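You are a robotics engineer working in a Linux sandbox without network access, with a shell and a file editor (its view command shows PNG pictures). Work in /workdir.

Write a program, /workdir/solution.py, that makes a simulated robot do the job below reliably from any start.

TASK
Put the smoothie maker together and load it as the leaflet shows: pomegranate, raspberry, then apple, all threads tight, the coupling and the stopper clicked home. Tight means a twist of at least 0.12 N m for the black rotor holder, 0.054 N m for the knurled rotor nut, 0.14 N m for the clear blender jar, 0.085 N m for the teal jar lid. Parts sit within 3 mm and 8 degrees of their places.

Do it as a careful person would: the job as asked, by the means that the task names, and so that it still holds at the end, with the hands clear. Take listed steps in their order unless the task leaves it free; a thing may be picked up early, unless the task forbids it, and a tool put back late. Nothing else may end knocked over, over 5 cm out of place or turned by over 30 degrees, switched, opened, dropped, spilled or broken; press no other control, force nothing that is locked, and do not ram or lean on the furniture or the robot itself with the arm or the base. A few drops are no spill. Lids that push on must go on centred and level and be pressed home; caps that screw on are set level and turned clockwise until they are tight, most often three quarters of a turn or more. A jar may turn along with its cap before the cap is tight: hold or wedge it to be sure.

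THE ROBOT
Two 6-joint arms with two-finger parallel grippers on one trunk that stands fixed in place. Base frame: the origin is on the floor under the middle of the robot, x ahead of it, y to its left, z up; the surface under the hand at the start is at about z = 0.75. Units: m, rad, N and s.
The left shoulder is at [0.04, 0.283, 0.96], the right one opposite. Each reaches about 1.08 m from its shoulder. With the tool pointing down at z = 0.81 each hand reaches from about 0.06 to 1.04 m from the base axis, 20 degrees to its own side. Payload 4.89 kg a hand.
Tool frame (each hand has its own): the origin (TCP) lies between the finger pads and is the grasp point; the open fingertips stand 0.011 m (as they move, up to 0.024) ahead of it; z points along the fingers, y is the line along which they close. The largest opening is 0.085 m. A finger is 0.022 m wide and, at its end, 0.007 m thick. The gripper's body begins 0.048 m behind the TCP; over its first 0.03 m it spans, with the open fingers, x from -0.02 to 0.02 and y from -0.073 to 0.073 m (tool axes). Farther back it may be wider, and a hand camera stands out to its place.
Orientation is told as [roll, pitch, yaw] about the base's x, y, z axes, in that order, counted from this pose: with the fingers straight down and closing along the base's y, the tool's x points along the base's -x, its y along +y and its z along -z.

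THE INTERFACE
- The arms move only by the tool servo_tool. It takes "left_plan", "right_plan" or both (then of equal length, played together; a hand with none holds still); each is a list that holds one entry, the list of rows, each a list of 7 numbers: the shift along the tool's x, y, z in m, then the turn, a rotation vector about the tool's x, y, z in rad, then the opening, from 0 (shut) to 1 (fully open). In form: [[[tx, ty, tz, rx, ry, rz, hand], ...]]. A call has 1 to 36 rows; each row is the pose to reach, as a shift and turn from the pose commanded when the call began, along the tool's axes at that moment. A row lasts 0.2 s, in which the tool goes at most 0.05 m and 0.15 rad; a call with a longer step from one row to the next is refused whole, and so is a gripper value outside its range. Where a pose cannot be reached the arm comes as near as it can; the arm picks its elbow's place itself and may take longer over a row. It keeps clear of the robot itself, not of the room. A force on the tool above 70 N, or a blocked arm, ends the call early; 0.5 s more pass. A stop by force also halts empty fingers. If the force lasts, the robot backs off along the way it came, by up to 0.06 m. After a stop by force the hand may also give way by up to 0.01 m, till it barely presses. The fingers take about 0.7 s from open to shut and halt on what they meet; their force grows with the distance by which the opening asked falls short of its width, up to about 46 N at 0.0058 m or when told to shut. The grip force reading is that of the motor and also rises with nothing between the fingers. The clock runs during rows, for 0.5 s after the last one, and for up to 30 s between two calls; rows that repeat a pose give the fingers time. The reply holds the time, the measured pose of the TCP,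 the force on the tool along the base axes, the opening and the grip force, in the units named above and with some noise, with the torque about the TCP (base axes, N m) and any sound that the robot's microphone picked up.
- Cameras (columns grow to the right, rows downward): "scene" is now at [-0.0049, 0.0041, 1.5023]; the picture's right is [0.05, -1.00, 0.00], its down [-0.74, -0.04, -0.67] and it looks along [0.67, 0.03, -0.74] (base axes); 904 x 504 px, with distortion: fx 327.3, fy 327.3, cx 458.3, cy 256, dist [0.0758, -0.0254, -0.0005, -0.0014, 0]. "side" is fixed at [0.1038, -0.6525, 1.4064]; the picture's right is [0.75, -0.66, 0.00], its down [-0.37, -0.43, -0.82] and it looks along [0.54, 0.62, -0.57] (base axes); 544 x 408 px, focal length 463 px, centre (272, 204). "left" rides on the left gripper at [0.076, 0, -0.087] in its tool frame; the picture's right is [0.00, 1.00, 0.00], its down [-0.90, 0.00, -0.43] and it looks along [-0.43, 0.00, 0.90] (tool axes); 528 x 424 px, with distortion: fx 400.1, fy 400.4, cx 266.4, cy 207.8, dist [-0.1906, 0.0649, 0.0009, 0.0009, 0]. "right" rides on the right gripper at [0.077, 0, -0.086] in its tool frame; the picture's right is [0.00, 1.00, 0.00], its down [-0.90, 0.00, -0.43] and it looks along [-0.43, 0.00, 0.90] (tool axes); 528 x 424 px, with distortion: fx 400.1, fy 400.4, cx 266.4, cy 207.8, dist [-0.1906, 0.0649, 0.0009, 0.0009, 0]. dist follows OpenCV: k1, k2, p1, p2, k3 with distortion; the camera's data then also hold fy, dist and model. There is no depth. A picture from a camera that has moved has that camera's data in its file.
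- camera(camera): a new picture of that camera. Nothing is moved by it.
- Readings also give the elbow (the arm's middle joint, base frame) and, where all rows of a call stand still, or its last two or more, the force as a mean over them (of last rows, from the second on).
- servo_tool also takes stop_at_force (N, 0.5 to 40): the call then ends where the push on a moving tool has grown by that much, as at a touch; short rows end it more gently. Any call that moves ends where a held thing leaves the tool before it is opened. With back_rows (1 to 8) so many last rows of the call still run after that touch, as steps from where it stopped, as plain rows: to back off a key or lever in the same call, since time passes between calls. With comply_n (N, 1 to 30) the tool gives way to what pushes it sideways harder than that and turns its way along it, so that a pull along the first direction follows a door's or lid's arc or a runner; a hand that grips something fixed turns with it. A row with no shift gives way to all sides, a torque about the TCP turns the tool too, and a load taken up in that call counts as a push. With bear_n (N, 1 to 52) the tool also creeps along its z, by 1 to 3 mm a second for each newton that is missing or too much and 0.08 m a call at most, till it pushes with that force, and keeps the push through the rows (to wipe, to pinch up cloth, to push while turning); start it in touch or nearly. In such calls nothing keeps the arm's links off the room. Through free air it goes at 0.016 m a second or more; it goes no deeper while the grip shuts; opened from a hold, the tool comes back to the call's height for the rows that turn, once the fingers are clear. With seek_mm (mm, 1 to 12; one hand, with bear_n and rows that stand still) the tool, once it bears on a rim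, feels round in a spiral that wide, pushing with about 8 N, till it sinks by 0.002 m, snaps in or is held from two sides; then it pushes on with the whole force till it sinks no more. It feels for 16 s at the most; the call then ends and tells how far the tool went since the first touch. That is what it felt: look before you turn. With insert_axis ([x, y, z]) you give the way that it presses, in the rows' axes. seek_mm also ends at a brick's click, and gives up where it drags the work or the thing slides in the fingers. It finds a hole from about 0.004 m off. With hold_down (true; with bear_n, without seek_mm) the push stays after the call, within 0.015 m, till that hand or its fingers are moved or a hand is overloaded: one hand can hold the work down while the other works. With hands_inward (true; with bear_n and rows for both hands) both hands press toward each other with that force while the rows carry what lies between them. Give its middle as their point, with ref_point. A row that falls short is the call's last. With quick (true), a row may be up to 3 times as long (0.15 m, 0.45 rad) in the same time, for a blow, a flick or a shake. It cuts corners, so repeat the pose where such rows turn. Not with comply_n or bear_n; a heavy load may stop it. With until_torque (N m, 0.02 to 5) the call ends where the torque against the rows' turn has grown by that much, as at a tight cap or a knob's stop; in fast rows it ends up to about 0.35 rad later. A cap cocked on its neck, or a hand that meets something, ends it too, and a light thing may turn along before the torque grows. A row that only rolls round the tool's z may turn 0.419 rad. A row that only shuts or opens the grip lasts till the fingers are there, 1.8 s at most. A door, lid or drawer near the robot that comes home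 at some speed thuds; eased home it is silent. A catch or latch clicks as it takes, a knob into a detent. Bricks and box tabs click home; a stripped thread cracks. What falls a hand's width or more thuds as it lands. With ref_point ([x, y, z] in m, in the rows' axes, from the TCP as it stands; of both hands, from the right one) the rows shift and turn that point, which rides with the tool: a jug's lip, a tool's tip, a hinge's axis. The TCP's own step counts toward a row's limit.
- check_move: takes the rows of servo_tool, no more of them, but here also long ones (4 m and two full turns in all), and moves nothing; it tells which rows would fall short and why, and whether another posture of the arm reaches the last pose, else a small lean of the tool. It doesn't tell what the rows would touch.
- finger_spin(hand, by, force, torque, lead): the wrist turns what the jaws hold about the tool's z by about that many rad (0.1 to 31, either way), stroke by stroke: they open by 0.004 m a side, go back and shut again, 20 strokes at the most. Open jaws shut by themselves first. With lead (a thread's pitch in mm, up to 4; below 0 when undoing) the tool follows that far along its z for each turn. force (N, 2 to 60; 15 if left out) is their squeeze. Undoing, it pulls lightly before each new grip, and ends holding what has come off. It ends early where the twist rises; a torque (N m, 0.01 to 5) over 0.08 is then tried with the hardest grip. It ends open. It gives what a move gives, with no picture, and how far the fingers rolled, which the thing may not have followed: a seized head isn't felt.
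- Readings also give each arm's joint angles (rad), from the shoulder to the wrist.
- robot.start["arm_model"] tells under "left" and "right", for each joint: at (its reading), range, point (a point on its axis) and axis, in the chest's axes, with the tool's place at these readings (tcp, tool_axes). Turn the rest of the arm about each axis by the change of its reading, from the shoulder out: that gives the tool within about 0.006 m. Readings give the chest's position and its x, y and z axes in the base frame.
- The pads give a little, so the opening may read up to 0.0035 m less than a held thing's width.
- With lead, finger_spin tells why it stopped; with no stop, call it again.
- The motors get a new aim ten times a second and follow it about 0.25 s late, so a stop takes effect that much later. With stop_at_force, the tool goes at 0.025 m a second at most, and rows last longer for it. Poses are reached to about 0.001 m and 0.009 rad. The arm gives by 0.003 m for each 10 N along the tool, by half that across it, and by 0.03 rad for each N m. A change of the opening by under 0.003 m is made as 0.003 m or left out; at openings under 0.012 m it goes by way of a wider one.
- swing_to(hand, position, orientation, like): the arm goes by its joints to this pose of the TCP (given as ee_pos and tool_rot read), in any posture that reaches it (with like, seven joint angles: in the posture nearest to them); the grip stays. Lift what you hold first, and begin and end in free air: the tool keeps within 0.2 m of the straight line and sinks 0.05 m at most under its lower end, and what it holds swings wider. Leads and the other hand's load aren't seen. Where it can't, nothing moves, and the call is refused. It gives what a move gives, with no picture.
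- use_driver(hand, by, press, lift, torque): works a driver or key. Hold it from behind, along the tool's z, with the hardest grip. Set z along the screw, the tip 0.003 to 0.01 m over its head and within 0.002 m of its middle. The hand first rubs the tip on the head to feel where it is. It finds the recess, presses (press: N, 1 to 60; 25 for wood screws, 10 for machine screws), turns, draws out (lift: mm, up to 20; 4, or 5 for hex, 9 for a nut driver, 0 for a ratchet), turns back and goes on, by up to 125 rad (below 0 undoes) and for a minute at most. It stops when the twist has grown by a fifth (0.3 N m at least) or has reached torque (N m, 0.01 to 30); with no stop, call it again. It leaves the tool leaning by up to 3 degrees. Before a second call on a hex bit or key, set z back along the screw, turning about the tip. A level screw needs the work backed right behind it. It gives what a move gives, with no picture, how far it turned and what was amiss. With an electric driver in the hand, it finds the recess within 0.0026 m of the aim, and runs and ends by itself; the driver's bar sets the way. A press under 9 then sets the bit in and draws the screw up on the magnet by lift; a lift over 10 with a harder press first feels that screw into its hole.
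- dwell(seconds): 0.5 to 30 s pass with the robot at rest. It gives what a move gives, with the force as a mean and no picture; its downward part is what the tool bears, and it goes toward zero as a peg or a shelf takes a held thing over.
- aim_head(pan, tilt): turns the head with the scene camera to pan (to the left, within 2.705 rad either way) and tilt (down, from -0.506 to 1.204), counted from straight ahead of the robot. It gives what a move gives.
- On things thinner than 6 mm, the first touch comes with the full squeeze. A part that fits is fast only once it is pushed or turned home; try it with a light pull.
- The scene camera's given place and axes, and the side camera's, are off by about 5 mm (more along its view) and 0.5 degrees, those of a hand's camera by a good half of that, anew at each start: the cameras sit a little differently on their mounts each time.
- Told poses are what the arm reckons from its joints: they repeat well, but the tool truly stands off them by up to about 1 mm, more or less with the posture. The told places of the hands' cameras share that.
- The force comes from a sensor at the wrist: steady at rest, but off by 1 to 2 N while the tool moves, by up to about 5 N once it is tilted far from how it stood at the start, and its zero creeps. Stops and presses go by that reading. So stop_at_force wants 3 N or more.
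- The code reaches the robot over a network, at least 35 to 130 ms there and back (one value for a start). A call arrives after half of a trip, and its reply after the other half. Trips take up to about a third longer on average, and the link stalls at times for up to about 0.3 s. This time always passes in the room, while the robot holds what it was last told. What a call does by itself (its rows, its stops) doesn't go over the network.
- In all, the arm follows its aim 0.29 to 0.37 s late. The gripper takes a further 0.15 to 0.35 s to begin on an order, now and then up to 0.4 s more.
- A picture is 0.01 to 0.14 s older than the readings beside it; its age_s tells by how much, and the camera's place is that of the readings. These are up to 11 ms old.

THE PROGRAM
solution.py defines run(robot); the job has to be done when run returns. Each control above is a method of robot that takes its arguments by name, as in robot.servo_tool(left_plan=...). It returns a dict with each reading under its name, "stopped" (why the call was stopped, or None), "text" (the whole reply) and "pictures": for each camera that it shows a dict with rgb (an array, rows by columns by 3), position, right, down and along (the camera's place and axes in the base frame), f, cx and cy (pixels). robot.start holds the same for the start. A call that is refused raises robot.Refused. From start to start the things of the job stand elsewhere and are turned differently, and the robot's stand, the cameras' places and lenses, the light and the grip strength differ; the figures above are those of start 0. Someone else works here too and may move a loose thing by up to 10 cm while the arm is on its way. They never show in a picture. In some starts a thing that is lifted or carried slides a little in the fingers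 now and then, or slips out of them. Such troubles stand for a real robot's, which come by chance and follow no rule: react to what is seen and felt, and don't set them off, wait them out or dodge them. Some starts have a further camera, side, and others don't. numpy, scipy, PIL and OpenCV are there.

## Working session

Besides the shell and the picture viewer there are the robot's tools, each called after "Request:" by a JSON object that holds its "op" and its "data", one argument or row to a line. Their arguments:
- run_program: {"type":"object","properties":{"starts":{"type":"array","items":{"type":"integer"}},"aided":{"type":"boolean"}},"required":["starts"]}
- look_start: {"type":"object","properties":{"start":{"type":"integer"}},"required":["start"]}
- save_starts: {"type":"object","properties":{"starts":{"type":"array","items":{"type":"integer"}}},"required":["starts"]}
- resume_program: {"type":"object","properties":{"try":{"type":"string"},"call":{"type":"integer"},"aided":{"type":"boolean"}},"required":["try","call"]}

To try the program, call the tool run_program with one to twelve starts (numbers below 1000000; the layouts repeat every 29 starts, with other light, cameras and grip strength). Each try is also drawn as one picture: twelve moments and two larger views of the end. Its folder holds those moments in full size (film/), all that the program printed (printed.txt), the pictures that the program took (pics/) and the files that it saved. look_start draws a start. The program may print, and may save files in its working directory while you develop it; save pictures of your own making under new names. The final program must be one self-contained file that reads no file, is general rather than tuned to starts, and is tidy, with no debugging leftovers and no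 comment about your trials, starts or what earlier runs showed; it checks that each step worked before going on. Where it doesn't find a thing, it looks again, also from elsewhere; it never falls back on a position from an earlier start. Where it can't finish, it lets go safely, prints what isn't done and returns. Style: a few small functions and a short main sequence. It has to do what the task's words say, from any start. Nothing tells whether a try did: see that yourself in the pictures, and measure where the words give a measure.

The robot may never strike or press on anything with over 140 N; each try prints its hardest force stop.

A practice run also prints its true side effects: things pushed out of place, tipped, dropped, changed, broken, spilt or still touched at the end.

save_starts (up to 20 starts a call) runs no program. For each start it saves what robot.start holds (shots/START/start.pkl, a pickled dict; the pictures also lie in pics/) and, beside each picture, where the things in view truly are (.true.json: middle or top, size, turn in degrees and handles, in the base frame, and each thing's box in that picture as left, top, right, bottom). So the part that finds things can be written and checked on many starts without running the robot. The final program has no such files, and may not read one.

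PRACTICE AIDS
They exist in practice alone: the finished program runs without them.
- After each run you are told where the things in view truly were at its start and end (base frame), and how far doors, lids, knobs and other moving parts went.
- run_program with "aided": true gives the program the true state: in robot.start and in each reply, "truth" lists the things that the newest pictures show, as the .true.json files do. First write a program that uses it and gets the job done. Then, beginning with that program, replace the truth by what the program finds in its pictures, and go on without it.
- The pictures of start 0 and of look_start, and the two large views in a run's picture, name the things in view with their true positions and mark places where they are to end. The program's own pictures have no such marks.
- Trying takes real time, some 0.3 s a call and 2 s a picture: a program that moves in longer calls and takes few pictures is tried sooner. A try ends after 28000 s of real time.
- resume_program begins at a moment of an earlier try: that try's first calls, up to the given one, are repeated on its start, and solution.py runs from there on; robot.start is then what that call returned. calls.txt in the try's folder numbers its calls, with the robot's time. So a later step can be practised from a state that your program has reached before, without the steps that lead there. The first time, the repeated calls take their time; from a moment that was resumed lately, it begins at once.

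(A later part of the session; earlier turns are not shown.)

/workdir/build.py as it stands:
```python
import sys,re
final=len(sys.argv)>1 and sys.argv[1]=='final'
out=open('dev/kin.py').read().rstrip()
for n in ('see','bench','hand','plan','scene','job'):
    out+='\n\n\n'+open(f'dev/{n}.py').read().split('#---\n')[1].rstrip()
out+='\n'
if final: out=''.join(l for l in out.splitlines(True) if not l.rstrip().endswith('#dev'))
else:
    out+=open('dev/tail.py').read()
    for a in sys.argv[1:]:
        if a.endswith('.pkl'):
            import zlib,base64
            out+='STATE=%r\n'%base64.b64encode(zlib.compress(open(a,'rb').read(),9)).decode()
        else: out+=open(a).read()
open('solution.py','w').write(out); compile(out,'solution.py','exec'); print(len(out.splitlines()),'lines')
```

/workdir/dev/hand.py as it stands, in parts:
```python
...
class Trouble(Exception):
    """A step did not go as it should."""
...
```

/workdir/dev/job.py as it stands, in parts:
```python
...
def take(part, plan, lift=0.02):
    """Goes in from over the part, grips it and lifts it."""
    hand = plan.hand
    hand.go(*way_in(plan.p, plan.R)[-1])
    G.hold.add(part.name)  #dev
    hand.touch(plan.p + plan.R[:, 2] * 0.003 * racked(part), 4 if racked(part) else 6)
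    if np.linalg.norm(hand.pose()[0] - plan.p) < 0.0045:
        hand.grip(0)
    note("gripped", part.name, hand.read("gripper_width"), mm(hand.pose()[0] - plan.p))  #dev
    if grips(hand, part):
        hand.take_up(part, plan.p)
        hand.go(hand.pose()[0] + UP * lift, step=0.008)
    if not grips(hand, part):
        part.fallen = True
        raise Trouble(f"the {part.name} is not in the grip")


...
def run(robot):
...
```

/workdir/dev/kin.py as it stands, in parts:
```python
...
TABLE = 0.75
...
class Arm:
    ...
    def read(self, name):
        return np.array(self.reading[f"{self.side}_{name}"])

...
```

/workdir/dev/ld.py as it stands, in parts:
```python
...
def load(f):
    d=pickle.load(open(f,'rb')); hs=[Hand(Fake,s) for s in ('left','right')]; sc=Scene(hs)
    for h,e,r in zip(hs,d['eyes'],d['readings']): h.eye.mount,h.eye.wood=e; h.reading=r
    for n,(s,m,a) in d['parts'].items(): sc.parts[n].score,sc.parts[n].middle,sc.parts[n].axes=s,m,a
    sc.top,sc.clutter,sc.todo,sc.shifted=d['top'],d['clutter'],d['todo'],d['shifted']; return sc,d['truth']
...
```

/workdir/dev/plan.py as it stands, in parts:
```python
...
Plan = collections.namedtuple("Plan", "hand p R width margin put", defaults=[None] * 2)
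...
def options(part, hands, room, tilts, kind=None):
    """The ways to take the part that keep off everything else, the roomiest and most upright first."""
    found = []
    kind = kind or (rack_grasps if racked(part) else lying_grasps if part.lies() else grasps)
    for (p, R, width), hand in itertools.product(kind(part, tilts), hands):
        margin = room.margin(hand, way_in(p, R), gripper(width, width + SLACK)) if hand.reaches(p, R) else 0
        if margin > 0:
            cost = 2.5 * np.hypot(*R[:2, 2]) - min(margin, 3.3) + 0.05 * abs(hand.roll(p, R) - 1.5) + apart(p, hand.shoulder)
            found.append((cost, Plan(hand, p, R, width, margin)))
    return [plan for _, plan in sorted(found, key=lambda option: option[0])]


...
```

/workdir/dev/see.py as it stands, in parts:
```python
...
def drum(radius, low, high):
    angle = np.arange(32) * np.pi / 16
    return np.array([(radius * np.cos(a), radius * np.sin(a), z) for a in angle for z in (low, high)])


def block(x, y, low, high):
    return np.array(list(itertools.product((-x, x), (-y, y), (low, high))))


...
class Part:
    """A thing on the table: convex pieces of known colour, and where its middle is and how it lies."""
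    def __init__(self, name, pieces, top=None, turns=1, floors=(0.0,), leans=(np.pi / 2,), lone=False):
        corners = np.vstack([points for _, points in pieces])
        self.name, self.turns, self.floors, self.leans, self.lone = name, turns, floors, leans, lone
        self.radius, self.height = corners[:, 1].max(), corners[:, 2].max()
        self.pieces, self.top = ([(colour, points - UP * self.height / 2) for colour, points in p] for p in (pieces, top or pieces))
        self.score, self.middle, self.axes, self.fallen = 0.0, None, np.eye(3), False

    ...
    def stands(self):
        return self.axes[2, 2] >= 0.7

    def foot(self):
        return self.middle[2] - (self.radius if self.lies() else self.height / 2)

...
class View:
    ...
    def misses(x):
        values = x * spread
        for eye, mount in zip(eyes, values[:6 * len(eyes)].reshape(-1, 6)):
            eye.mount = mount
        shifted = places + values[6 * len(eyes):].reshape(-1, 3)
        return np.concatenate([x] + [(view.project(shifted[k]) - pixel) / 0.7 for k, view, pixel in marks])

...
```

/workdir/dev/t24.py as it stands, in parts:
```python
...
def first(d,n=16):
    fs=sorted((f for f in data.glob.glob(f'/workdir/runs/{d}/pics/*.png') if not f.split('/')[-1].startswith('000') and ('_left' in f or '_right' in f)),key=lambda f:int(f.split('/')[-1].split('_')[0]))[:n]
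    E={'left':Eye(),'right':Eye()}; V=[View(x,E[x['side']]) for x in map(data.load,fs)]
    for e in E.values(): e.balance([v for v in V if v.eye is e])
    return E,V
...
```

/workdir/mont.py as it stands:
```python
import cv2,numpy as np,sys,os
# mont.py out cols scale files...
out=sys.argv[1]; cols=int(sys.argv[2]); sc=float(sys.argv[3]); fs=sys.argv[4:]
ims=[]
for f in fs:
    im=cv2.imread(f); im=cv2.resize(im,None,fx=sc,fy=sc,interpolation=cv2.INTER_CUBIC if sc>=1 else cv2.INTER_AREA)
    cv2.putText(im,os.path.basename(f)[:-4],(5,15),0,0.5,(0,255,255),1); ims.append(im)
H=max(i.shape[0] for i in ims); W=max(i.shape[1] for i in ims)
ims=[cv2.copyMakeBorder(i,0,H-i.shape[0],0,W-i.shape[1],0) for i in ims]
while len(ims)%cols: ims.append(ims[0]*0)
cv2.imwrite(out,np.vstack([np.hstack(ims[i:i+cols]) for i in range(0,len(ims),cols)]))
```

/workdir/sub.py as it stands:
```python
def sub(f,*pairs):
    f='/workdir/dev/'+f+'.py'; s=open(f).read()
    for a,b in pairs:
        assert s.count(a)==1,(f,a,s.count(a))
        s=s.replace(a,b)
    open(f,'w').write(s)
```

```bash
cd /workdir && cat dev/x8.py; echo ------; cat dev/x7.py; echo -----; cat dev/sim.py; grep -n "racked\|board" dev/{see,hand,plan,scene,job,kin}.py
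```

```text
def assemble(scene, again):
    for hand in scene.hands: withdraw(scene, hand)
    survey(scene, again)
    if not scene.tuned: tune(scene)
    for name, lie in (("nut",0),("lid",0),("stopper",0),("holder",0),("apple",0),("rotor",2),("coupling",1),("nut",1),("stopper",1),("jar",0)):
        part = scene.parts[name]
        try:
            if lie:
                plan = close_in(scene, part, lambda part: next(iter(options(part, scene.hands, scene.room(part), [0.78,-0.78] if lie==1 else TILTS)), None))
                take(part, plan); hand = plan.hand
                tip = swing(UP, unit(-plan.R[:, 2] * [1, 1, 0])) if lie==1 else np.eye(3)
                room = scene.room(); ok=False
                for spot in scene.spots(part)[:60:3]:
                    for k in range(24):
                        Q = turn(UP*k*np.pi/12) @ tip; mid = spot + UP*(part.radius+0.003 if lie==1 else part.height/2)
                        p, R = mid + Q @ (plan.p - part.middle), Q @ plan.R
                        if not ok and room.margin(hand, way_in(p + UP*0.006, R), hand.shape()) > 3: put_down(scene, hand, p, R); ok=True
                part.fallen=True; look_close(scene, part)
            G.hold=set()
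            draw_out(scene, part)
            inspect(scene, scene.hands[0] if part.middle[1]>0 else scene.hands[1], part, scene.locate, 0.24, 0)
            note("AFTER", name, tilt(part), err(part, part.middle))
        except Trouble as e:
            note("TROUBLE", e)
            for hand in scene.hands: withdraw(scene, hand)
    scene.todo.clear()
------

def run(robot):
    robot = Log(robot); scene = Scene([Hand(robot, side) for side in ("left", "right")])
    Scene.acquaint = lambda *a: None; Scene.learn = lambda *a: None
    globals()['save'] = lambda *a: None; globals()['note'] = lambda *a: None; globals()['err'] = lambda *a: ''
    for hand in scene.hands:
        hand.line(*hand.raised(*hand.pose(), hand.rest[0][2])) ; hand.go(*hand.rest)
    survey(scene, False)
-----
# offline planning stress test: python3 sim.py MODE SEED layouts...
import sys,time,traceback; sys.path.insert(0,'/workdir/dev')
import builtins; builtins.note=builtins.held=builtins.done=lambda *a:None; builtins.err=builtins.tilt=builtins.mm=lambda *a:np.zeros(3)
class G: hold=set()
builtins.G=G
from ld import *
import job as J, scene as S, hand as H
rng=np.random.default_rng(int(sys.argv[2]))
def setpose(h,p,R):
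    h.reading={h.side+'_ee_pos':p,h.side+'_tool_rot':Rotation.from_matrix(R@DOWN.T).as_euler('xyz'),h.side+'_gripper_width':h.w,h.side+'_wrist_torque':np.zeros(3),h.side+'_ft_force':np.zeros(3),'stopped':None,'text':''}
def rows(h,rows,**o):
    p,R=h.pose(); r=np.array(rows[-1]); h.w=max(h.opening,FITS[CUR[0].name].width-.001 if h.opening==0 else 0)
    setpose(h,p+R@r[:3]+rng.normal(0,.0002,3),R@turn(r[3:]+rng.normal(0,.002,3)))
Arm.rows=rows; Hand.snap=lambda h:None; Hand.slid=lambda h:False
def take_up(h,part,p):
    p,R=np.append(p[:2],h.pose()[0][2]),h.pose()[1]; h.load,h.offset,h.axes=part,R.T@(part.middle-p),R.T@part.axes
Hand.take_up=take_up
def touch(h,p,force=4):
    down=h.load is not None and p[2]<h.pose()[0][2]-.01
    h.line(p+UP*down*(.012+rng.uniform(-.004,.002)),step=.04); return down
Hand.touch=touch
CUR=[None]; LOG=[]
def locate(sc,part,view): sc.place(part,part.middle+rng.normal(0,.0007,3)*[1,1,0],part.axes); return True
Scene.locate=locate
def examine(sc,part,view): part.fallen=part.lies(); return True
Scene.examine=examine
J.fit=lambda part,views,g,a,r=0:(1,g,a[0])
_take=J.take
def take(part,plan,lift=.02):
    CUR[0]=part; LOG.append('%s:%s%.0f/%d'%(part.name[:4],plan.hand.side[0],np.degrees(np.arcsin(np.hypot(*plan.R[:2,2]))),plan.margin) if plan.put or part.name=='base' else '.'); _take(part,plan,lift)
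J.take=take
def free_spot(sc,part,around,reach):
    space=ndimage.distance_transform_edt(sc.top&(sc.heights(part)==0))*CELL
    for _ in range(400):
        a=rng.uniform(0,6.28); q=around+np.array([np.cos(a),np.sin(a),0])*reach*rng.uniform(.2,1)
        if beneath(space,q)>(max(part.radius,part.height/2) if part.lies() else part.radius)*(1.3 if part.name=='base' else 1)+.004: return q
    return part.middle
def trial(f,mode):
    sc,_=load(f); LOG.clear()
    for h in sc.hands: h.w=.085; setpose(h,*h.rest)
    for p in sc.parts.values(): p.middle=p.middle+rng.normal(0,.0005,3)*[1,1,0]
    k=rng.integers(11); victim=sc.parts[ORDER[k]] if mode!='b' else sc.base; what=''
    def ready(): J.draw_nearer(sc); J.make_room(sc,sc.loose())
    try:
        ready()
        for i,part in enumerate(sc.loose()):
            if i==k and mode in 'mfb':
                if mode=='f':
                    u=rng.uniform(); victim.fallen=True
                    if u<.5 and victim.leans: victim.axes=turn(UP*rng.uniform(0,6.28))@turn([0,np.pi/2,0])
                    elif u<.7 and victim.name in FACES: victim.axes=victim.axes@OVER
                    victim.middle=np.append(free_spot(sc,victim,sc.base.middle+(victim.middle-sc.base.middle)*rng.uniform(),.1)[:2],TABLE+(victim.radius if victim.lies() else victim.height/2))
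                else: victim.middle=np.append(free_spot(sc,victim,victim.middle,.1)[:2],victim.middle[2])
                sc.settle(); LOG.append('[%s %s %s]'%(victim.name[:4],'SLI'[int(victim.lies())+2*(victim.axes[2,2]<-.7)],victim.middle[:2].round(2)))
                if mode=='f':
                    for h in sc.hands: J.withdraw(sc,h)
                    ready()
            hand=J.fetch(sc,part); p,R=J.aim(sc,hand,part); hand.go(p+UP*sc.clearance(part),R); hand.go(p+UP*FITS[part.name].rest,R)
            if not all(hand.reaches(p+UP*z,hand.plumb(p,r)) for z in (FITS[part.name].rest,sc.clearance(part)) for r in STROKE): LOG.append('!far')
            J.let_go(hand,sc.seat(part)); sc.todo.remove(part.name)
        return True
    except Trouble as e:
        LOG.append('FAIL %s %s'%(e,[x.name for x in traceback.extract_tb(e.__traceback__)][1:])); pickle.dump(sc,open('/tmp/fail_%s_%s_%s.pkl'%(f.split('/')[-1][:-4],mode,sys.argv[2]),'wb'))
if __name__=='__main__':
    import glob
    for f in [f'/workdir/lay/{a}.pkl' for a in sys.argv[3:]] or sorted(glob.glob('/workdir/lay/*.pkl')):
        t=time.time(); ok=trial(f,sys.argv[1]); print(f.split('/')[-1][:-4],'%.0fs'%(time.time()-t),' '.join(LOG).replace('. ','.'),flush=True)
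dev/see.py:106:        Part("board", [("timber", block(0.088, 0.04, 0, 0.007))]),
dev/plan.py:26:def racked(part):
dev/plan.py:79:    kind = kind or (rack_grasps if racked(part) else lying_grasps if part.lies() else grasps)
dev/scene.py:11:        self.base, self.plate, self.board = (self.parts[name] for name in ("base", "plate", "board"))
dev/scene.py:59:                floor = max(mat.height * (mat.outside(part.middle) < 0) for mat in (self.plate, self.board) if mat.middle is not None)
dev/scene.py:76:        ring, rotor, board = self.parts["ring"], self.parts["rotor"], self.board
dev/scene.py:84:            around = ring.middle if part is rotor and board.middle is None else None
dev/scene.py:97:        if board.middle is None:
dev/scene.py:99:            board.middle, board.axes = np.append((ring.middle + along / 2)[:2], TABLE + 0.0035), swing(np.eye(3)[0], unit(along))
dev/scene.py:143:        if not part.stands() or racked(part) or abs(self.plate.outside(part.middle)) < part.radius + 0.002:
dev/job.py:93:    hand.touch(plan.p + plan.R[:, 2] * 0.003 * racked(part), 4 if racked(part) else 6)
```

```bash
cd /workdir && cat sub.py && python3 - <<'E'
from sub import sub
sub('see',
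 ('''        Part("board", [("timber", block(0.088, 0.04, 0, 0.007))]),
''','''        Part("board", [("timber", block(0.088, 0.04, 0, 0.007))]),
        Part("rack", [("timber", drum(0.028, 0, 0.016)), ("timber", drum(0.022, 0, 0.022))]),
        Part("post", [("timber", drum(0.008, 0, 0.016))]),
'''),
 ('''self.score, self.middle, self.axes, self.fallen = 0.0, None, np.eye(3), False''',
  '''self.score, self.middle, self.axes, self.fallen, self.misses = 0.0, None, np.eye(3), False, []'''))
sub('plan',
 ('''def racked(part):
    return part.name == "ring" and np.isclose(part.foot(), TABLE + part.floors[0])
''','''def perched(part):
    """Whether the ring or the rotor still lies on its stand."""
    return part.middle is not None and np.isclose(part.foot(), TABLE + part.floors[0])


def racked(part):
    return part.name == "ring" and perched(part)
'''),
 ('''            found.append((cost, Plan(hand, p, R, width, margin)))''',
  '''            found.append((cost + 2 * sum((R[:, 1] @ missed) ** 8 for missed in part.misses), Plan(hand, p, R, width, margin)))'''),
 ('''the roomiest and most upright first."""''','''the roomiest and most upright first, and those that failed last."""'))
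sub('scene',
 ('''        self.top, self.clutter, self.shifted,''','''        self.stands = {self.parts["rack"]: self.parts["ring"], self.parts["post"]: self.parts["rotor"]}
        self.top, self.clutter, self.shifted,'''),
 ('''        without += tuple(hand.load for hand in self.hands)
''','''        without += (*(hand.load for hand in self.hands), *(stand for stand, part in self.stands.items() if perched(part)))
'''),
 ('''            ring.middle[2], rotor.middle[2] = (TABLE + part.floors[0] + part.height / 2 for part in (ring, rotor))
''','''            for stand, part in self.stands.items():
                part.middle[2] = TABLE + part.floors[0] + part.height / 2
                stand.middle = np.append(part.middle[:2], TABLE + stand.height / 2)
'''))
sub('job',
 ('''        part.fallen = True
        raise Trouble(f"the {part.name} is not in the grip")''','''        part.fallen = True
        part.misses.append(plan.R[:, 1])
        raise Trouble(f"the {part.name} is not in the grip")'''))
E
grep -n "misses" dev/*.py; cat dev/ld.py; cat lay.py | head -30
```

```text
def sub(f,*pairs):
    f='/workdir/dev/'+f+'.py'; s=open(f).read()
    for a,b in pairs:
        assert s.count(a)==1,(f,a,s.count(a))
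        s=s.replace(a,b)
    open(f,'w').write(s)
dev/see.py:283:    def misses(x):
dev/see.py:290:    misses(optimize.least_squares(misses, np.zeros(len(spread)), loss="soft_l1").x)
import sys,pickle,types,importlib.util
sys.path.insert(0,'/workdir/dev')
from job import *
import builtins,scene as _s,job as _j
class Fake:
    start={}
def load(f):
    d=pickle.load(open(f,'rb')); hs=[Hand(Fake,s) for s in ('left','right')]; sc=Scene(hs)
    for h,e,r in zip(hs,d['eyes'],d['readings']): h.eye.mount,h.eye.wood=e; h.reading=r
    for n,(s,m,a) in d['parts'].items(): sc.parts[n].score,sc.parts[n].middle,sc.parts[n].axes=s,m,a
    sc.top,sc.clutter,sc.todo,sc.shifted=d['top'],d['clutter'],d['todo'],d['shifted']; return sc,d['truth']
def draw(sc,f='/workdir/v/b.png'):
    H=sc.heights(); im=cv2.applyColorMap(np.uint8(np.clip(H/0.12,0,1)**0.5*255),cv2.COLORMAP_JET); im[~sc.top]//=2
    cv2.imwrite(f,cv2.resize(im[130:520,130:670][::-1,::-1],None,fx=1.6,fy=1.6,interpolation=0))
import json,glob,pickle,numpy as np
names=None
for s in range(29):
    T={}
    for f in glob.glob(f'shots/{s}/pics/*.true.json'):
        for t in json.load(open(f))['things']: T[t['name']]=t
    st=pickle.load(open(f'shots/{s}/start.pkl','rb'))
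    print(s, list(st['pictures'].keys()), np.round(st['left_ee_pos'],2), np.round(st['right_ee_pos'],2))
    print('   ', ' | '.join(f"{k.split()[-1] if 'puck' not in k else k.split()[1]} {t['centre'][0]:.2f},{t['centre'][1]:.2f},{t['centre'][2]:.3f} y{t['yaw']:.0f}" + (f" t{t['tilt']}" if t['tilt'] else '') for k,t in T.items() if 'bottle' not in k))  File "<stdin>", line 39
    raise Trouble(f"the {part.name} is not in the grip")'''))
                                                        ^
SyntaxError: unterminated triple-quoted string literal (detected at line 39)
```

```bash
cd /workdir && cat > dev/t29.py <<'E'
# show the last close pictures before each fresh survey of a final-build run
import sys,glob,os,subprocess
d='/workdir/runs/'+sys.argv[1]
L=[f for f in sorted(glob.glob(d+'/pics/*.png'),key=lambda f:int(os.path.basename(f).split('_')[0])) if not os.path.basename(f).startswith('000')]
N=[int(os.path.basename(f).split('_')[0]) for f in L]
out=[]; i=22
while i<len(L)-21:
    s=[os.path.basename(f).split('_')[1][0] for f in L[i:i+22]]
    if s==['l']*11+['r']*11 and N[i+21]-N[i]<60: out+=L[i-4:i]+L[i+22:i+24]; print('survey at',N[i]); i+=22
    else: i+=1
subprocess.run(['python3','/workdir/mont.py',sys.argv[2],'6','0.55',*out])
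E
python3 dev/t29.py 070_start302 v/b1.png; python3 dev/t29.py 070_start306 v/b2.png; python3 dev/t29.py 070_start310 v/b3.png; python3 -c "
import cv2,numpy as np
cv2.imwrite('v/a.png',np.vstack([cv2.imread(f'v/b{i}.png') for i in (1,2,3)]))"
```

```text
survey at 210
survey at 901
survey at 208
survey at 782
survey at 893
```

View /workdir/v/a.png

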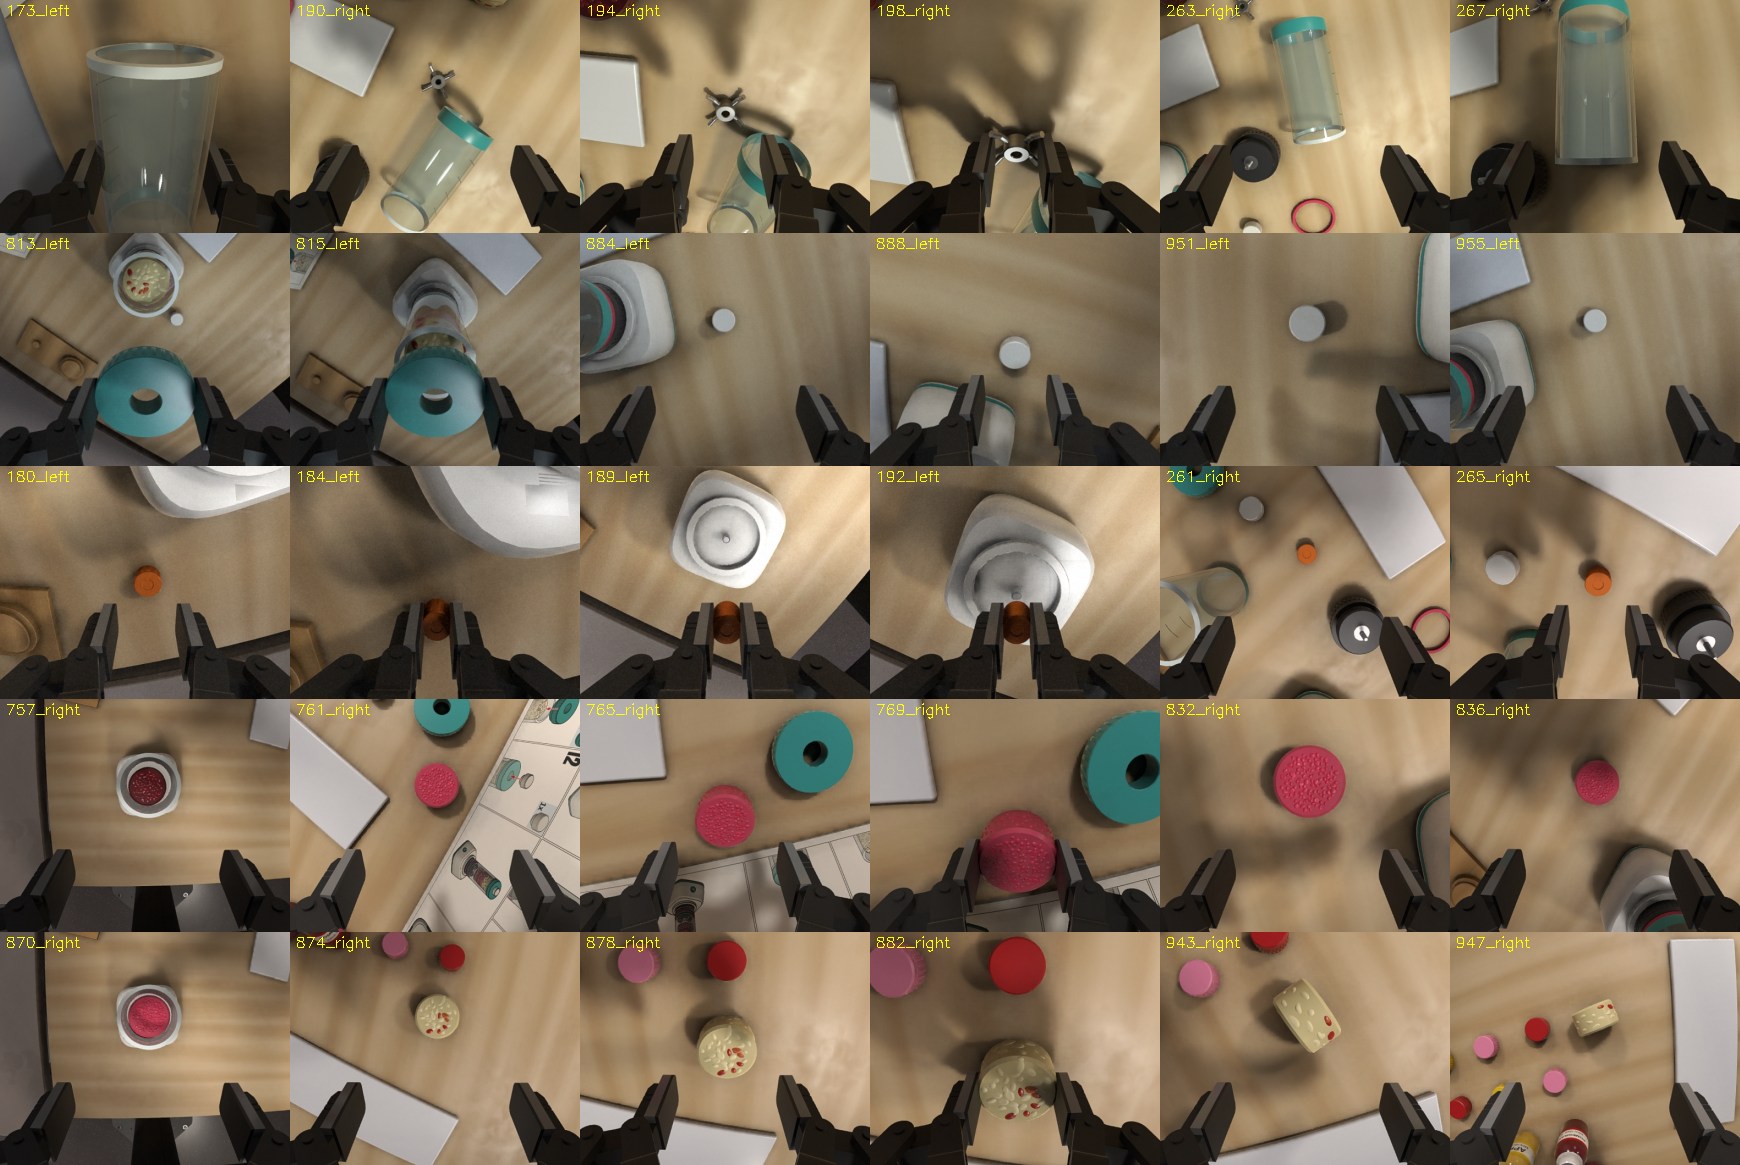

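```bash
cd /workdir && cat > /tmp/e.py <<'E'
import sys; sys.path.insert(0,'/workdir')
from sub import sub
sub('see',
 ('''        Part("board", [("timber", block(0.088, 0.04, 0, 0.007))]),
''','''        Part("board", [("timber", block(0.088, 0.04, 0, 0.007))]),
        Part("rack", [("timber", drum(0.028, 0, 0.016)), ("timber", drum(0.022, 0, 0.022))]),
        Part("post", [("timber", drum(0.008, 0, 0.016))]),
'''),
 ('''self.score, self.middle, self.axes, self.fallen = 0.0, None, np.eye(3), False''',
  '''self.score, self.middle, self.axes, self.fallen, self.missed = 0.0, None, np.eye(3), False, []'''))
sub('plan',
 ('''def racked(part):
    return part.name == "ring" and np.isclose(part.foot(), TABLE + part.floors[0])
''','''def perched(part):
    """Whether the ring or the rotor still lies on its stand."""
    return part.middle is not None and np.isclose(part.foot(), TABLE + part.floors[0])


def racked(part):
    return part.name == "ring" and perched(part)
'''),
 ('''            found.append((cost, Plan(hand, p, R, width, margin)))''',
  '''            found.append((cost + 2 * sum((R[:, 1] @ way) ** 8 for way in part.missed), Plan(hand, p, R, width, margin)))'''),
 ('the roomiest and most upright first.','the roomiest and most upright first, those that have failed last.'))
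sub('scene',
 ('''        self.top, self.clutter, self.shifted,''','''        self.stands = {self.parts["rack"]: self.parts["ring"], self.parts["post"]: self.parts["rotor"]}
        self.top, self.clutter, self.shifted,'''),
 ('''        without += tuple(hand.load for hand in self.hands)
''','''        without += (*(hand.load for hand in self.hands), *(stand for stand, part in self.stands.items() if perched(part)))
'''),
 ('''            ring.middle[2], rotor.middle[2] = (TABLE + part.floors[0] + part.height / 2 for part in (ring, rotor))
''','''            for stand, part in self.stands.items():
                part.middle[2] = TABLE + part.floors[0] + part.height / 2
                stand.middle = np.append(part.middle[:2], TABLE + stand.height / 2)
'''))
sub('job',
 ('''        part.fallen = True
        raise Trouble(f"the {part.name} is not in the grip")''','''        part.fallen = True
        part.missed.append(plan.R[:, 1])
        raise Trouble(f"the {part.name} is not in the grip")'''))
E
python3 /tmp/e.py; grep -n "missed" dev/*.py | cut -c1-150; awk '$2>1560 && $2<1625' runs/070_start306/calls.txt | tail -40 | tr '\n' ';'; cat runs/070_start306/pics/888_left.json | head -c 600
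```

```text
dev/job.py:102:        part.missed.append(plan.R[:, 1])
dev/plan.py:89:            found.append((cost + 2 * sum((R[:, 1] @ way) ** 8 for way in part.missed), Plan(hand, p, R, width, margin)))
dev/see.py:50:        self.score, self.middle, self.axes, self.fallen, self.missed = 0.0, None, np.eye(3), False, []
856 1560.6 s servo_tool;857 1560.7 s camera;858 1562.5 s servo_tool;859 1562.6 s camera;860 1565.1 s servo_tool;861 1565.2 s camera;862 1571.2 s servo_tool;863 1571.3 s camera;864 1573.2 s servo_tool;865 1573.4 s camera;866 1576.7 s servo_tool;867 1578.3 s servo_tool;868 1582.8 s servo_tool;869 1582.9 s camera;870 1585.3 s servo_tool;871 1585.4 s camera;872 1587.1 s servo_tool;873 1587.2 s camera;874 1593.9 s servo_tool;875 1594.0 s camera;876 1595.6 s servo_tool;877 1595.7 s camera;878 1598.3 s servo_tool;879 1598.4 s camera;880 1600.0 s servo_tool;881 1600.1 s camera;882 1601.8 s servo_tool;883 1601.9 s camera;884 1605.3 s servo_tool;885 1605.5 s camera;886 1611.3 s servo_tool;887 1611.5 s camera;888 1614.1 s servo_tool;889 1614.2 s camera;890 1617.6 s servo_tool;{"position": [0.5922, 0.0657, 0.919], "right": [-0.2566, 0.9665, -0.0031], "down": [0.873, 0.2332, 0.4284], "along": [0.4148, 0.1072, -0.9036], "f": 400.1, "cx": 266.4, "cy": 207.8, "fy": 400.4, "dist": [-0.1906, 0.0649, 0.0009, 0.0009, 0], "model": "radial", "age_s": 0.025}
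```

```bash
cd /workdir && sed -n 828,850p runs/070_start306/calls.txt | tr '\n' ';'; ls runs/070_start306/film
```

```text
828 1511.7 s servo_tool;829 1514.6 s servo_tool;830 1516.2 s servo_tool;831 1516.3 s camera;832 1517.3 s servo_tool;833 1521.4 s servo_tool;834 1523.0 s servo_tool;835 1524.7 s servo_tool;836 1526.0 s servo_tool;837 1528.3 s servo_tool;838 1533.8 s servo_tool;839 1534.8 s servo_tool;840 1535.7 s servo_tool;841 1536.7 s servo_tool;842 1538.4 s servo_tool;843 1542.9 s servo_tool;844 1543.0 s camera;845 1545.2 s servo_tool;846 1545.3 s camera;847 1547.1 s servo_tool;848 1547.2 s camera;849 1554.0 s servo_tool;850 1554.9 s servo_tool;00_0s.png
01_45s.png
02_139s.png
03_202s.png
04_281s.png
05_393s.png
06_602s.png
07_834s.png
08_1045s.png
09_1221s.png
10_1501s.png
11_1745s.png
```

```bash
cd /workdir && grep -E "^(103[6-9]|104[0-5]|110[8-9]|111[0-3]) " runs/069_start111/log.txt | cut -c1-330; grep -E "^\[(10[3-9][0-9]|11[01][0-9]) " runs/069_start111/notes.txt | cut -c1-200 | head -30; grep -h "gripped" runs/0[56]*/notes.txt | awk '{print $5, $6}' | awk '{w=$2+0; if (w<0.002) print $1}' | sort | uniq -c
```

```text
1036 servo_  t1802.2 n12 g39 L [0.7131,-0.0639,0.8931] [0.002,0.003,1.047] F[-0.6,0.4,1.7] T[-0.04,-0.12,-0.03] w0.0392 
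1037 servo_  t1803.7 n4 g39 L [0.7139,-0.0639,0.8325] [-0.003,0.0,1.049] F[-0.4,0.8,1.9] T[-0.12,-0.07,0.0] w0.0392 
1038 camera camera=left 
1039 servo_  t1804.6 n1 g39 L [0.714,-0.0638,0.8327] [-0.005,0.0,1.049] F[-0.5,0.3,1.3] T[-0.03,-0.09,0.0] w0.0392 
1040 servo_ stop_at_force=6 t1808.8 n17 g39 L [0.7131,-0.0634,0.7837] [-0.005,0.0,1.049] F[0.4,0.4,1.6] T[-0.06,0.05,-0.04] w0.0392 
1041 servo_  t1810.2 n1 g0 L [0.7131,-0.0634,0.7837] [-0.001,-0.005,1.042] F[0.3,0.6,1.5] T[-0.08,0.04,-0.03] w0.0 
1042 servo_  t1811.5 n1 g11 L [0.7131,-0.0634,0.7837] [-0.001,-0.005,1.042] F[0.2,0.5,1.5] T[-0.06,0.03,-0.02] w0.0109 
1043 servo_  t1812.9 n3 g11 L [0.7129,-0.0636,0.8333] [0.002,-0.002,1.042] F[0.0,0.0,0.6] T[0.01,-0.03,-0.05] w0.0109 
1044 servo_  t1815.2 n8 g11 L [0.7106,-0.0557,1.1205] [-0.003,-0.002,1.051] F[-0.5,0.4,0.6] T[-0.04,-0.08,-0.05] w0.0109 
1045 servo_  t1821.9 n30 g11 L [0.3429,0.5774,1.1224] [-0.002,0.0,0.07] F[0.2,-0.2,0.9] T[0.04,0.0,-0.05] w0.0109 
1108 servo_  t1951.4 n6 g39 L [0.7124,0.0012,0.8302] [-0.002,-0.18,-0.002] F[0.3,0.1,2.2] T[-0.03,0.09,-0.01] w0.0392 
1109 camera camera=left 
1110 servo_  t1952.4 n1 g39 L [0.7121,0.0023,0.8289] [-0.003,-0.18,-0.002] F[-0.2,0.4,1.6] T[-0.06,-0.01,-0.01] w0.0392 
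1111 servo_ stop_at_force=6 t1956.5 n17 g39 L [0.721,0.0019,0.7808] [-0.002,-0.18,-0.002] F[-0.2,-0.3,1.7] T[0.05,0.0,-0.01] w0.0392 
1112 servo_  t1958.0 n1 g0 L [0.721,0.0019,0.7809] [-0.003,-0.18,-0.002] F[0.2,-0.3,1.8] T[0.05,0.06,0.0] w0.0249 
1113 camera camera=left 
[1030 t1788 p126] DONE lid
[1034 t1797 p127] locate stopper was 0.60 near 0.76 far 0.76 e[0.5,-0.7,0.0] moved [0.9,-1.2,0.0]
[1038 t1804 p128] hover stopper left m 4 tilt 0.000 score 0.70 [-0.6,0.0,0.0] e[-0.1,-0.7,0.0]
[1041 t1810 p128] gripped stopper 0.0 [-0.4,0.3,0.8]
[1041 t1810 p128] TROUBLE the stopper is not in the grip ['assemble', 'go_on', 'fetch', 'take']
[1097 t1900 p150] again stopper 0.60 0.00
[1097 t1900 p150] sought stopper 0.53 True [0.7223,0.0026,0.7625] e[-0.7,0.6,3.5] 0
[1097 t1900 p150] survey base 0.70 e[-0.8,0.3,0.0] coup 0.52 e[-0.8,0.3,0.0] hold 0.51 e[-0.8,0.3,-0.5] ring 0.44 e[-0.8,0.3,0.0] roto 0.41 e[-0.8,1.3,0.0] nut 0.49 e[-0.8,0.3,0.0] jar 0.48 e[-0.8,0.3
[1100 t1937 p151] examine stopper 0.60 0.62 0.59
[1100 t1937 p151] face stopper 0.026 0.050
[1100 t1937 p151] EXAMINED stopper 0.62 0.59 seen 0 true 0 e[1.0,-0.4,0.0]
[1104 t1942 p152] locate stopper was 0.60 near 0.77 far 0.77 e[1.0,-0.4,0.0] moved [0.0,-0.0,0.0]
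[1109 t1951 p153] hover stopper left m 4 tilt 0.180 score 0.66 [-1.2,-0.3,0.0] e[-0.2,-0.7,0.0]
[1112 t1958 p153] gripped stopper 0.0249 [-0.1,0.3,0.4]
[1118 t1963 p155] held 0.0 stopper true [0.7,0.2,-0.0] tilt 0 w 0.0249
[1119 t1966 p155] put stopper [-0.2,-0.1,0.1]
      1 coupling
      3 nut
      1 raspberry
      5 ring
      1 stopper
```

```bash
cd /workdir && python3 - <<'E'
import json,numpy as np
for n,px in (('884_left',(261,158)),('888_left',(264,218)),('955_left',(263,158))):
    c=json.load(open(f'runs/070_start306/pics/{n}.json')); d=np.array(c['along'])+np.array(c['right'])*(px[0]-c['cx'])/c['f']+np.array(c['down'])*(px[1]-c['cy'])/c['fy']
    p=np.array(c['position']); print(n,(p+d*(0.768-p[2])/d[2]).round(3))
E
python3 build.py && (cd dev && for l in 18 15 12 21; do timeout 500 python3 sim.py n 1 $l & done; wait) 2>&1 | tail
```

```text
884_left [0.668 0.087 0.768]
888_left [0.666 0.084 0.768]
955_left [0.636 0.034 0.768]
1447 lines
                                         ~~~~~~~~^~~~~~~~~~~~~~~~~~~~~~~~~~~~~~
TypeError: unsupported operand type(s) for +: 'NoneType' and 'float'
Traceback (most recent call last):
  File "/workdir/dev/sim.py", line 67, in <module>
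    t=time.time(); ok=trial(f,sys.argv[1]); print(f.split('/')[-1][:-4],'%.0fs'%(time.time()-t),' '.join(LOG).replace('. ','.'),flush=True)
                      ~~~~~^^^^^^^^^^^^^^^
  File "/workdir/dev/sim.py", line 41, in trial
    for p in sc.parts.values(): p.middle=p.middle+rng.normal(0,.0005,3)*[1,1,0]
                                         ~~~~~~~~^~~~~~~~~~~~~~~~~~~~~~~~~~~~~~
TypeError: unsupported operand type(s) for +: 'NoneType' and 'float'
```

```bash
cd /workdir && nproc && python3 - <<'E'
import re
s=open('dev/ld.py').read()
s=s.replace("    sc.top,sc.clutter,sc.todo,sc.shifted=d['top']","    for st,p in sc.stands.items():\n        if st.middle is None and p.middle is not None: st.middle=np.append(p.middle[:2],TABLE+st.height/2)\n    sc.top,sc.clutter,sc.todo,sc.shifted=d['top']")
open('dev/ld.py','w').write(s)
E
cd dev && ls ../lay | tr '\n' ' '; seq 0 28 | OMP_NUM_THREADS=1 timeout 560 xargs -P 4 -n 1 python3 sim.py n 1 2>&1 | sort -n | cut -c1-200
```

```text
2
0.pkl 1.pkl 10.pkl 11.pkl 12.pkl 14.pkl 16.pkl 19.pkl 2.pkl 20.pkl 21.pkl 23.pkl 24.pkl 26.pkl 28.pkl 3.pkl 4.pkl 5.pkl 6.pkl 7.pkl 8.pkl 9.pkl                       ~~~~~^^^^^^^^^^^^^^^
                      ~~~~~^^^^^^^^^^^^^^^
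                      ~~~~~^^^^^^^^^^^^^^^
                      ~~~~~^^^^^^^^^^^^^^^
                      ~~~~~^^^^^^^^^^^^^^^
                      ~~~~~^^^^^^^^^^^^^^^
                      ~~~~~^^^^^^^^^^^^^^^
                  ~~~~^^^^^^^^
                  ~~~~^^^^^^^^
                  ~~~~^^^^^^^^
                  ~~~~^^^^^^^^
                  ~~~~^^^^^^^^
                  ~~~~^^^^^^^^
                  ~~~~^^^^^^^^
         ~~~~^^^
         ~~~~^^^
         ~~~~^^^
         ~~~~^^^
         ~~~~^^^
         ~~~~^^^
         ~~~~^^^
    d=pickle.load(open(f,'rb')); hs=[Hand(Fake,s) for s in ('left','right')]; sc=Scene(hs)
    d=pickle.load(open(f,'rb')); hs=[Hand(Fake,s) for s in ('left','right')]; sc=Scene(hs)
    d=pickle.load(open(f,'rb')); hs=[Hand(Fake,s) for s in ('left','right')]; sc=Scene(hs)
    d=pickle.load(open(f,'rb')); hs=[Hand(Fake,s) for s in ('left','right')]; sc=Scene(hs)
    d=pickle.load(open(f,'rb')); hs=[Hand(Fake,s) for s in ('left','right')]; sc=Scene(hs)
    d=pickle.load(open(f,'rb')); hs=[Hand(Fake,s) for s in ('left','right')]; sc=Scene(hs)
    d=pickle.load(open(f,'rb')); hs=[Hand(Fake,s) for s in ('left','right')]; sc=Scene(hs)
    sc,_=load(f); LOG.clear()
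    sc,_=load(f); LOG.clear()
    sc,_=load(f); LOG.clear()
    sc,_=load(f); LOG.clear()
    sc,_=load(f); LOG.clear()
    sc,_=load(f); LOG.clear()
    sc,_=load(f); LOG.clear()
    t=time.time(); ok=trial(f,sys.argv[1]); print(f.split('/')[-1][:-4],'%.0fs'%(time.time()-t),' '.join(LOG).replace('. ','.'),flush=True)
    t=time.time(); ok=trial(f,sys.argv[1]); print(f.split('/')[-1][:-4],'%.0fs'%(time.time()-t),' '.join(LOG).replace('. ','.'),flush=True)
    t=time.time(); ok=trial(f,sys.argv[1]); print(f.split('/')[-1][:-4],'%.0fs'%(time.time()-t),' '.join(LOG).replace('. ','.'),flush=True)
    t=time.time(); ok=trial(f,sys.argv[1]); print(f.split('/')[-1][:-4],'%.0fs'%(time.time()-t),' '.join(LOG).replace('. ','.'),flush=True)
    t=time.time(); ok=trial(f,sys.argv[1]); print(f.split('/')[-1][:-4],'%.0fs'%(time.time()-t),' '.join(LOG).replace('. ','.'),flush=True)
    t=time.time(); ok=trial(f,sys.argv[1]); print(f.split('/')[-1][:-4],'%.0fs'%(time.time()-t),' '.join(LOG).replace('. ','.'),flush=True)
    t=time.time(); ok=trial(f,sys.argv[1]); print(f.split('/')[-1][:-4],'%.0fs'%(time.time()-t),' '.join(LOG).replace('. ','.'),flush=True)
  File "/workdir/dev/ld.py", line 8, in load
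  File "/workdir/dev/ld.py", line 8, in load
  File "/workdir/dev/ld.py", line 8, in load
  File "/workdir/dev/ld.py", line 8, in load
  File "/workdir/dev/ld.py", line 8, in load
  File "/workdir/dev/ld.py", line 8, in load
  File "/workdir/dev/ld.py", line 8, in load
  File "/workdir/dev/sim.py", line 39, in trial
  File "/workdir/dev/sim.py", line 39, in trial
  File "/workdir/dev/sim.py", line 39, in trial
  File "/workdir/dev/sim.py", line 39, in trial
  File "/workdir/dev/sim.py", line 39, in trial
  File "/workdir/dev/sim.py", line 39, in trial
  File "/workdir/dev/sim.py", line 39, in trial
  File "/workdir/dev/sim.py", line 67, in <module>
  File "/workdir/dev/sim.py", line 67, in <module>
  File "/workdir/dev/sim.py", line 67, in <module>
  File "/workdir/dev/sim.py", line 67, in <module>
  File "/workdir/dev/sim.py", line 67, in <module>
  File "/workdir/dev/sim.py", line 67, in <module>
  File "/workdir/dev/sim.py", line 67, in <module>
0 13s ring:l30/4 roto:l0/4 jar:l37/4 ...........
FileNotFoundError: [Errno 2] No such file or directory: '/workdir/lay/13.pkl'
FileNotFoundError: [Errno 2] No such file or directory: '/workdir/lay/15.pkl'
FileNotFoundError: [Errno 2] No such file or directory: '/workdir/lay/17.pkl'
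FileNotFoundError: [Errno 2] No such file or directory: '/workdir/lay/18.pkl'
FileNotFoundError: [Errno 2] No such file or directory: '/workdir/lay/22.pkl'
FileNotFoundError: [Errno 2] No such file or directory: '/workdir/lay/25.pkl'
FileNotFoundError: [Errno 2] No such file or directory: '/workdir/lay/27.pkl'
Traceback (most recent call last):
Traceback (most recent call last):
Traceback (most recent call last):
Traceback (most recent call last):
Traceback (most recent call last):
Traceback (most recent call last):
Traceback (most recent call last):
1 20s base:r0/4 coup:l10/4 ring:l30/4 roto:l0/4 appl:r0/4 jar:r36/4 ...........
2 19s base:r0/4 ring:l30/4 roto:l0/4 rasp:r0/4 appl:l0/4 jar:l36/4 ...........
3 17s ring:l30/4 appl:r0/4 jar:r36/2 ...........
4 16s base:l0/4 ring:l30/4 pome:r0/4 rasp:r0/4 jar:r46/2 ...........
5 19s base:r0/4 ring:l30/4 roto:l0/4 nut:r10/4 pome:r0/4 rasp:r0/4 jar:l36/4 ...........
6 21s coup:l10/4 ring:l30/4 rasp:r0/4 appl:r0/4 stop:r10/4 jar:l36/4 ...........
7 18s hold:l10/4 ring:l30/4 roto:l28/4 rasp:r19/4 jar:l36/4 ...........
8 23s coup:l10/4 ring:l30/4 roto:l19/4 pome:r0/4 rasp:r0/4 jar:l40/4 coup:r19/4 ...........
9 25s ring:l30/4 pome:r0/4 rasp:r0/4 appl:l0/4 jar:l21/3 jar:l37/4 ...........
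10 20s ring:l30/4 pome:r0/4 jar:l10/4 jar:r36/4 ...........
11 18s coup:l10/4 ring:l30/4 roto:l0/4 pome:r0/4 jar:r40/3 ...........
12 21s ring:l30/4 roto:l0/4 appl:r10/3 jar:l29/4 jar:r37/4 ...........
14 26s ring:l30/4 roto:l0/4 nut:l45/4 rasp:r0/4 appl:r0/3 lid:l0/4 jar:r10/4 ...........
16 24s ring:l30/4 pome:r0/4 rasp:l0/4 appl:r0/4 lid:l10/4 jar:l36/4 ...........
19 22s hold:l0/4 ring:l30/4 roto:l0/4 nut:r10/3 appl:r0/4 jar:l37/4 ...........
20 17s ring:l30/4 pome:r0/4 jar:r36/4 ...........
21 20s hold:l36/4 ring:l30/4 pome:r0/4 stop:r10/4 jar:l36/4 ...........
23 21s base:r0/4 ring:l30/4 rasp:r19/4 jar:l30/4 jar:l36/4 ...........
24 24s base:r0/4 coup:l10/4 hold:l10/4 ring:l30/4 roto:l0/4 nut:l10/3 rasp:l0/4 jar:l36/4 ...........
26 15s ring:l30/4 roto:l10/4 jar:l40/4 ...........
28 12s base:r0/4 ring:l30/4 roto:l0/4 appl:r0/4 lid:l0/4 jar:r36/4 ...........
```

Request:
{"op": "run_program", "data": {
  "starts": [308],
  "aided": true
}}

```text
start 308: the program ran to its end; ended at 1981 s after 1078 calls; force stops 0; side effects: none; picture: runs/071_start308/film.png
truly, at the start (base frame, m): white motor base middle [0.765, 0.018, 0.788], turned 0.0 degrees; pink sealing ring middle [0.615, 0.159, 0.768], turned -90.0 degrees; steel rotor middle [0.706, 0.158, 0.771], turned -90.0 degrees; frozen pomegranate puck middle [0.771, -0.094, 0.763], turned -144.0 degrees; frozen raspberry puck middle [0.6, 0.003, 0.763], turned -80.0 degrees; frozen apple puck middle [0.675, -0.108, 0.763], turned 154.0 degrees; orange drive coupling middle [0.584, -0.117, 0.757], turned -135.0 degrees; black rotor holder middle [0.497, 0.11, 0.777], turned -13.0 degrees; knurled rotor nut middle [0.658, -0.035, 0.756], turned 46.0 degrees; clear blender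 jar middle [0.898, 0.134, 0.779], turned -92.0 degrees; teal jar lid middle [0.464, 0.009, 0.76], turned -89.0 degrees; white stopper middle [0.513, -0.065, 0.759], turned 47.0 degrees; small drying board middle [0.658, 0.159, 0.76], turned -90.0 degrees; long white plate middle [0.7, -0.23, 0.753], turned -90.0 degrees; red bottle cap middle [0.58, -0.395, 0.758], turned -90.0 degrees; pink bottle cap middle [0.645, -0.395, 0.758], turned -90.0 degrees
truly, at the end (base frame, m): white motor base middle [0.768, 0.015, 0.788], turned 2.0 degrees; pink sealing ring middle [0.768, 0.015, 0.843], turned -30.0 degrees; steel rotor middle [0.768, 0.015, 0.859], turned -15.0 degrees; frozen pomegranate puck middle [0.769, 0.013, 0.889], turned -60.0 degrees; frozen raspberry puck middle [0.767, 0.014, 0.915], turned -14.0 degrees; frozen apple puck middle [0.771, 0.014, 0.941], turned -141.0 degrees; orange drive coupling middle [0.768, 0.015, 0.823], turned -73.0 degrees; black rotor holder middle [0.768, 0.015, 0.844], turned -62.0 degrees; knurled rotor nut middle [0.768, 0.015, 0.871], turned 43.0 degrees; clear blender jar middle [0.768, 0.015, 0.906], turned 127.0 degrees; teal jar lid middle [0.768, 0.015, 0.97], turned -93.0 degrees; white stopper middle [0.768, 0.015, 0.983], turned 114.0 degrees
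Trouble: the left hand was stopped: stopped in row 1 (left hand): the held thing left the tool; the commanded pose is now the measured one
Trouble: the holder has slid in the fingers
The smoothie maker is put together and loaded.
```

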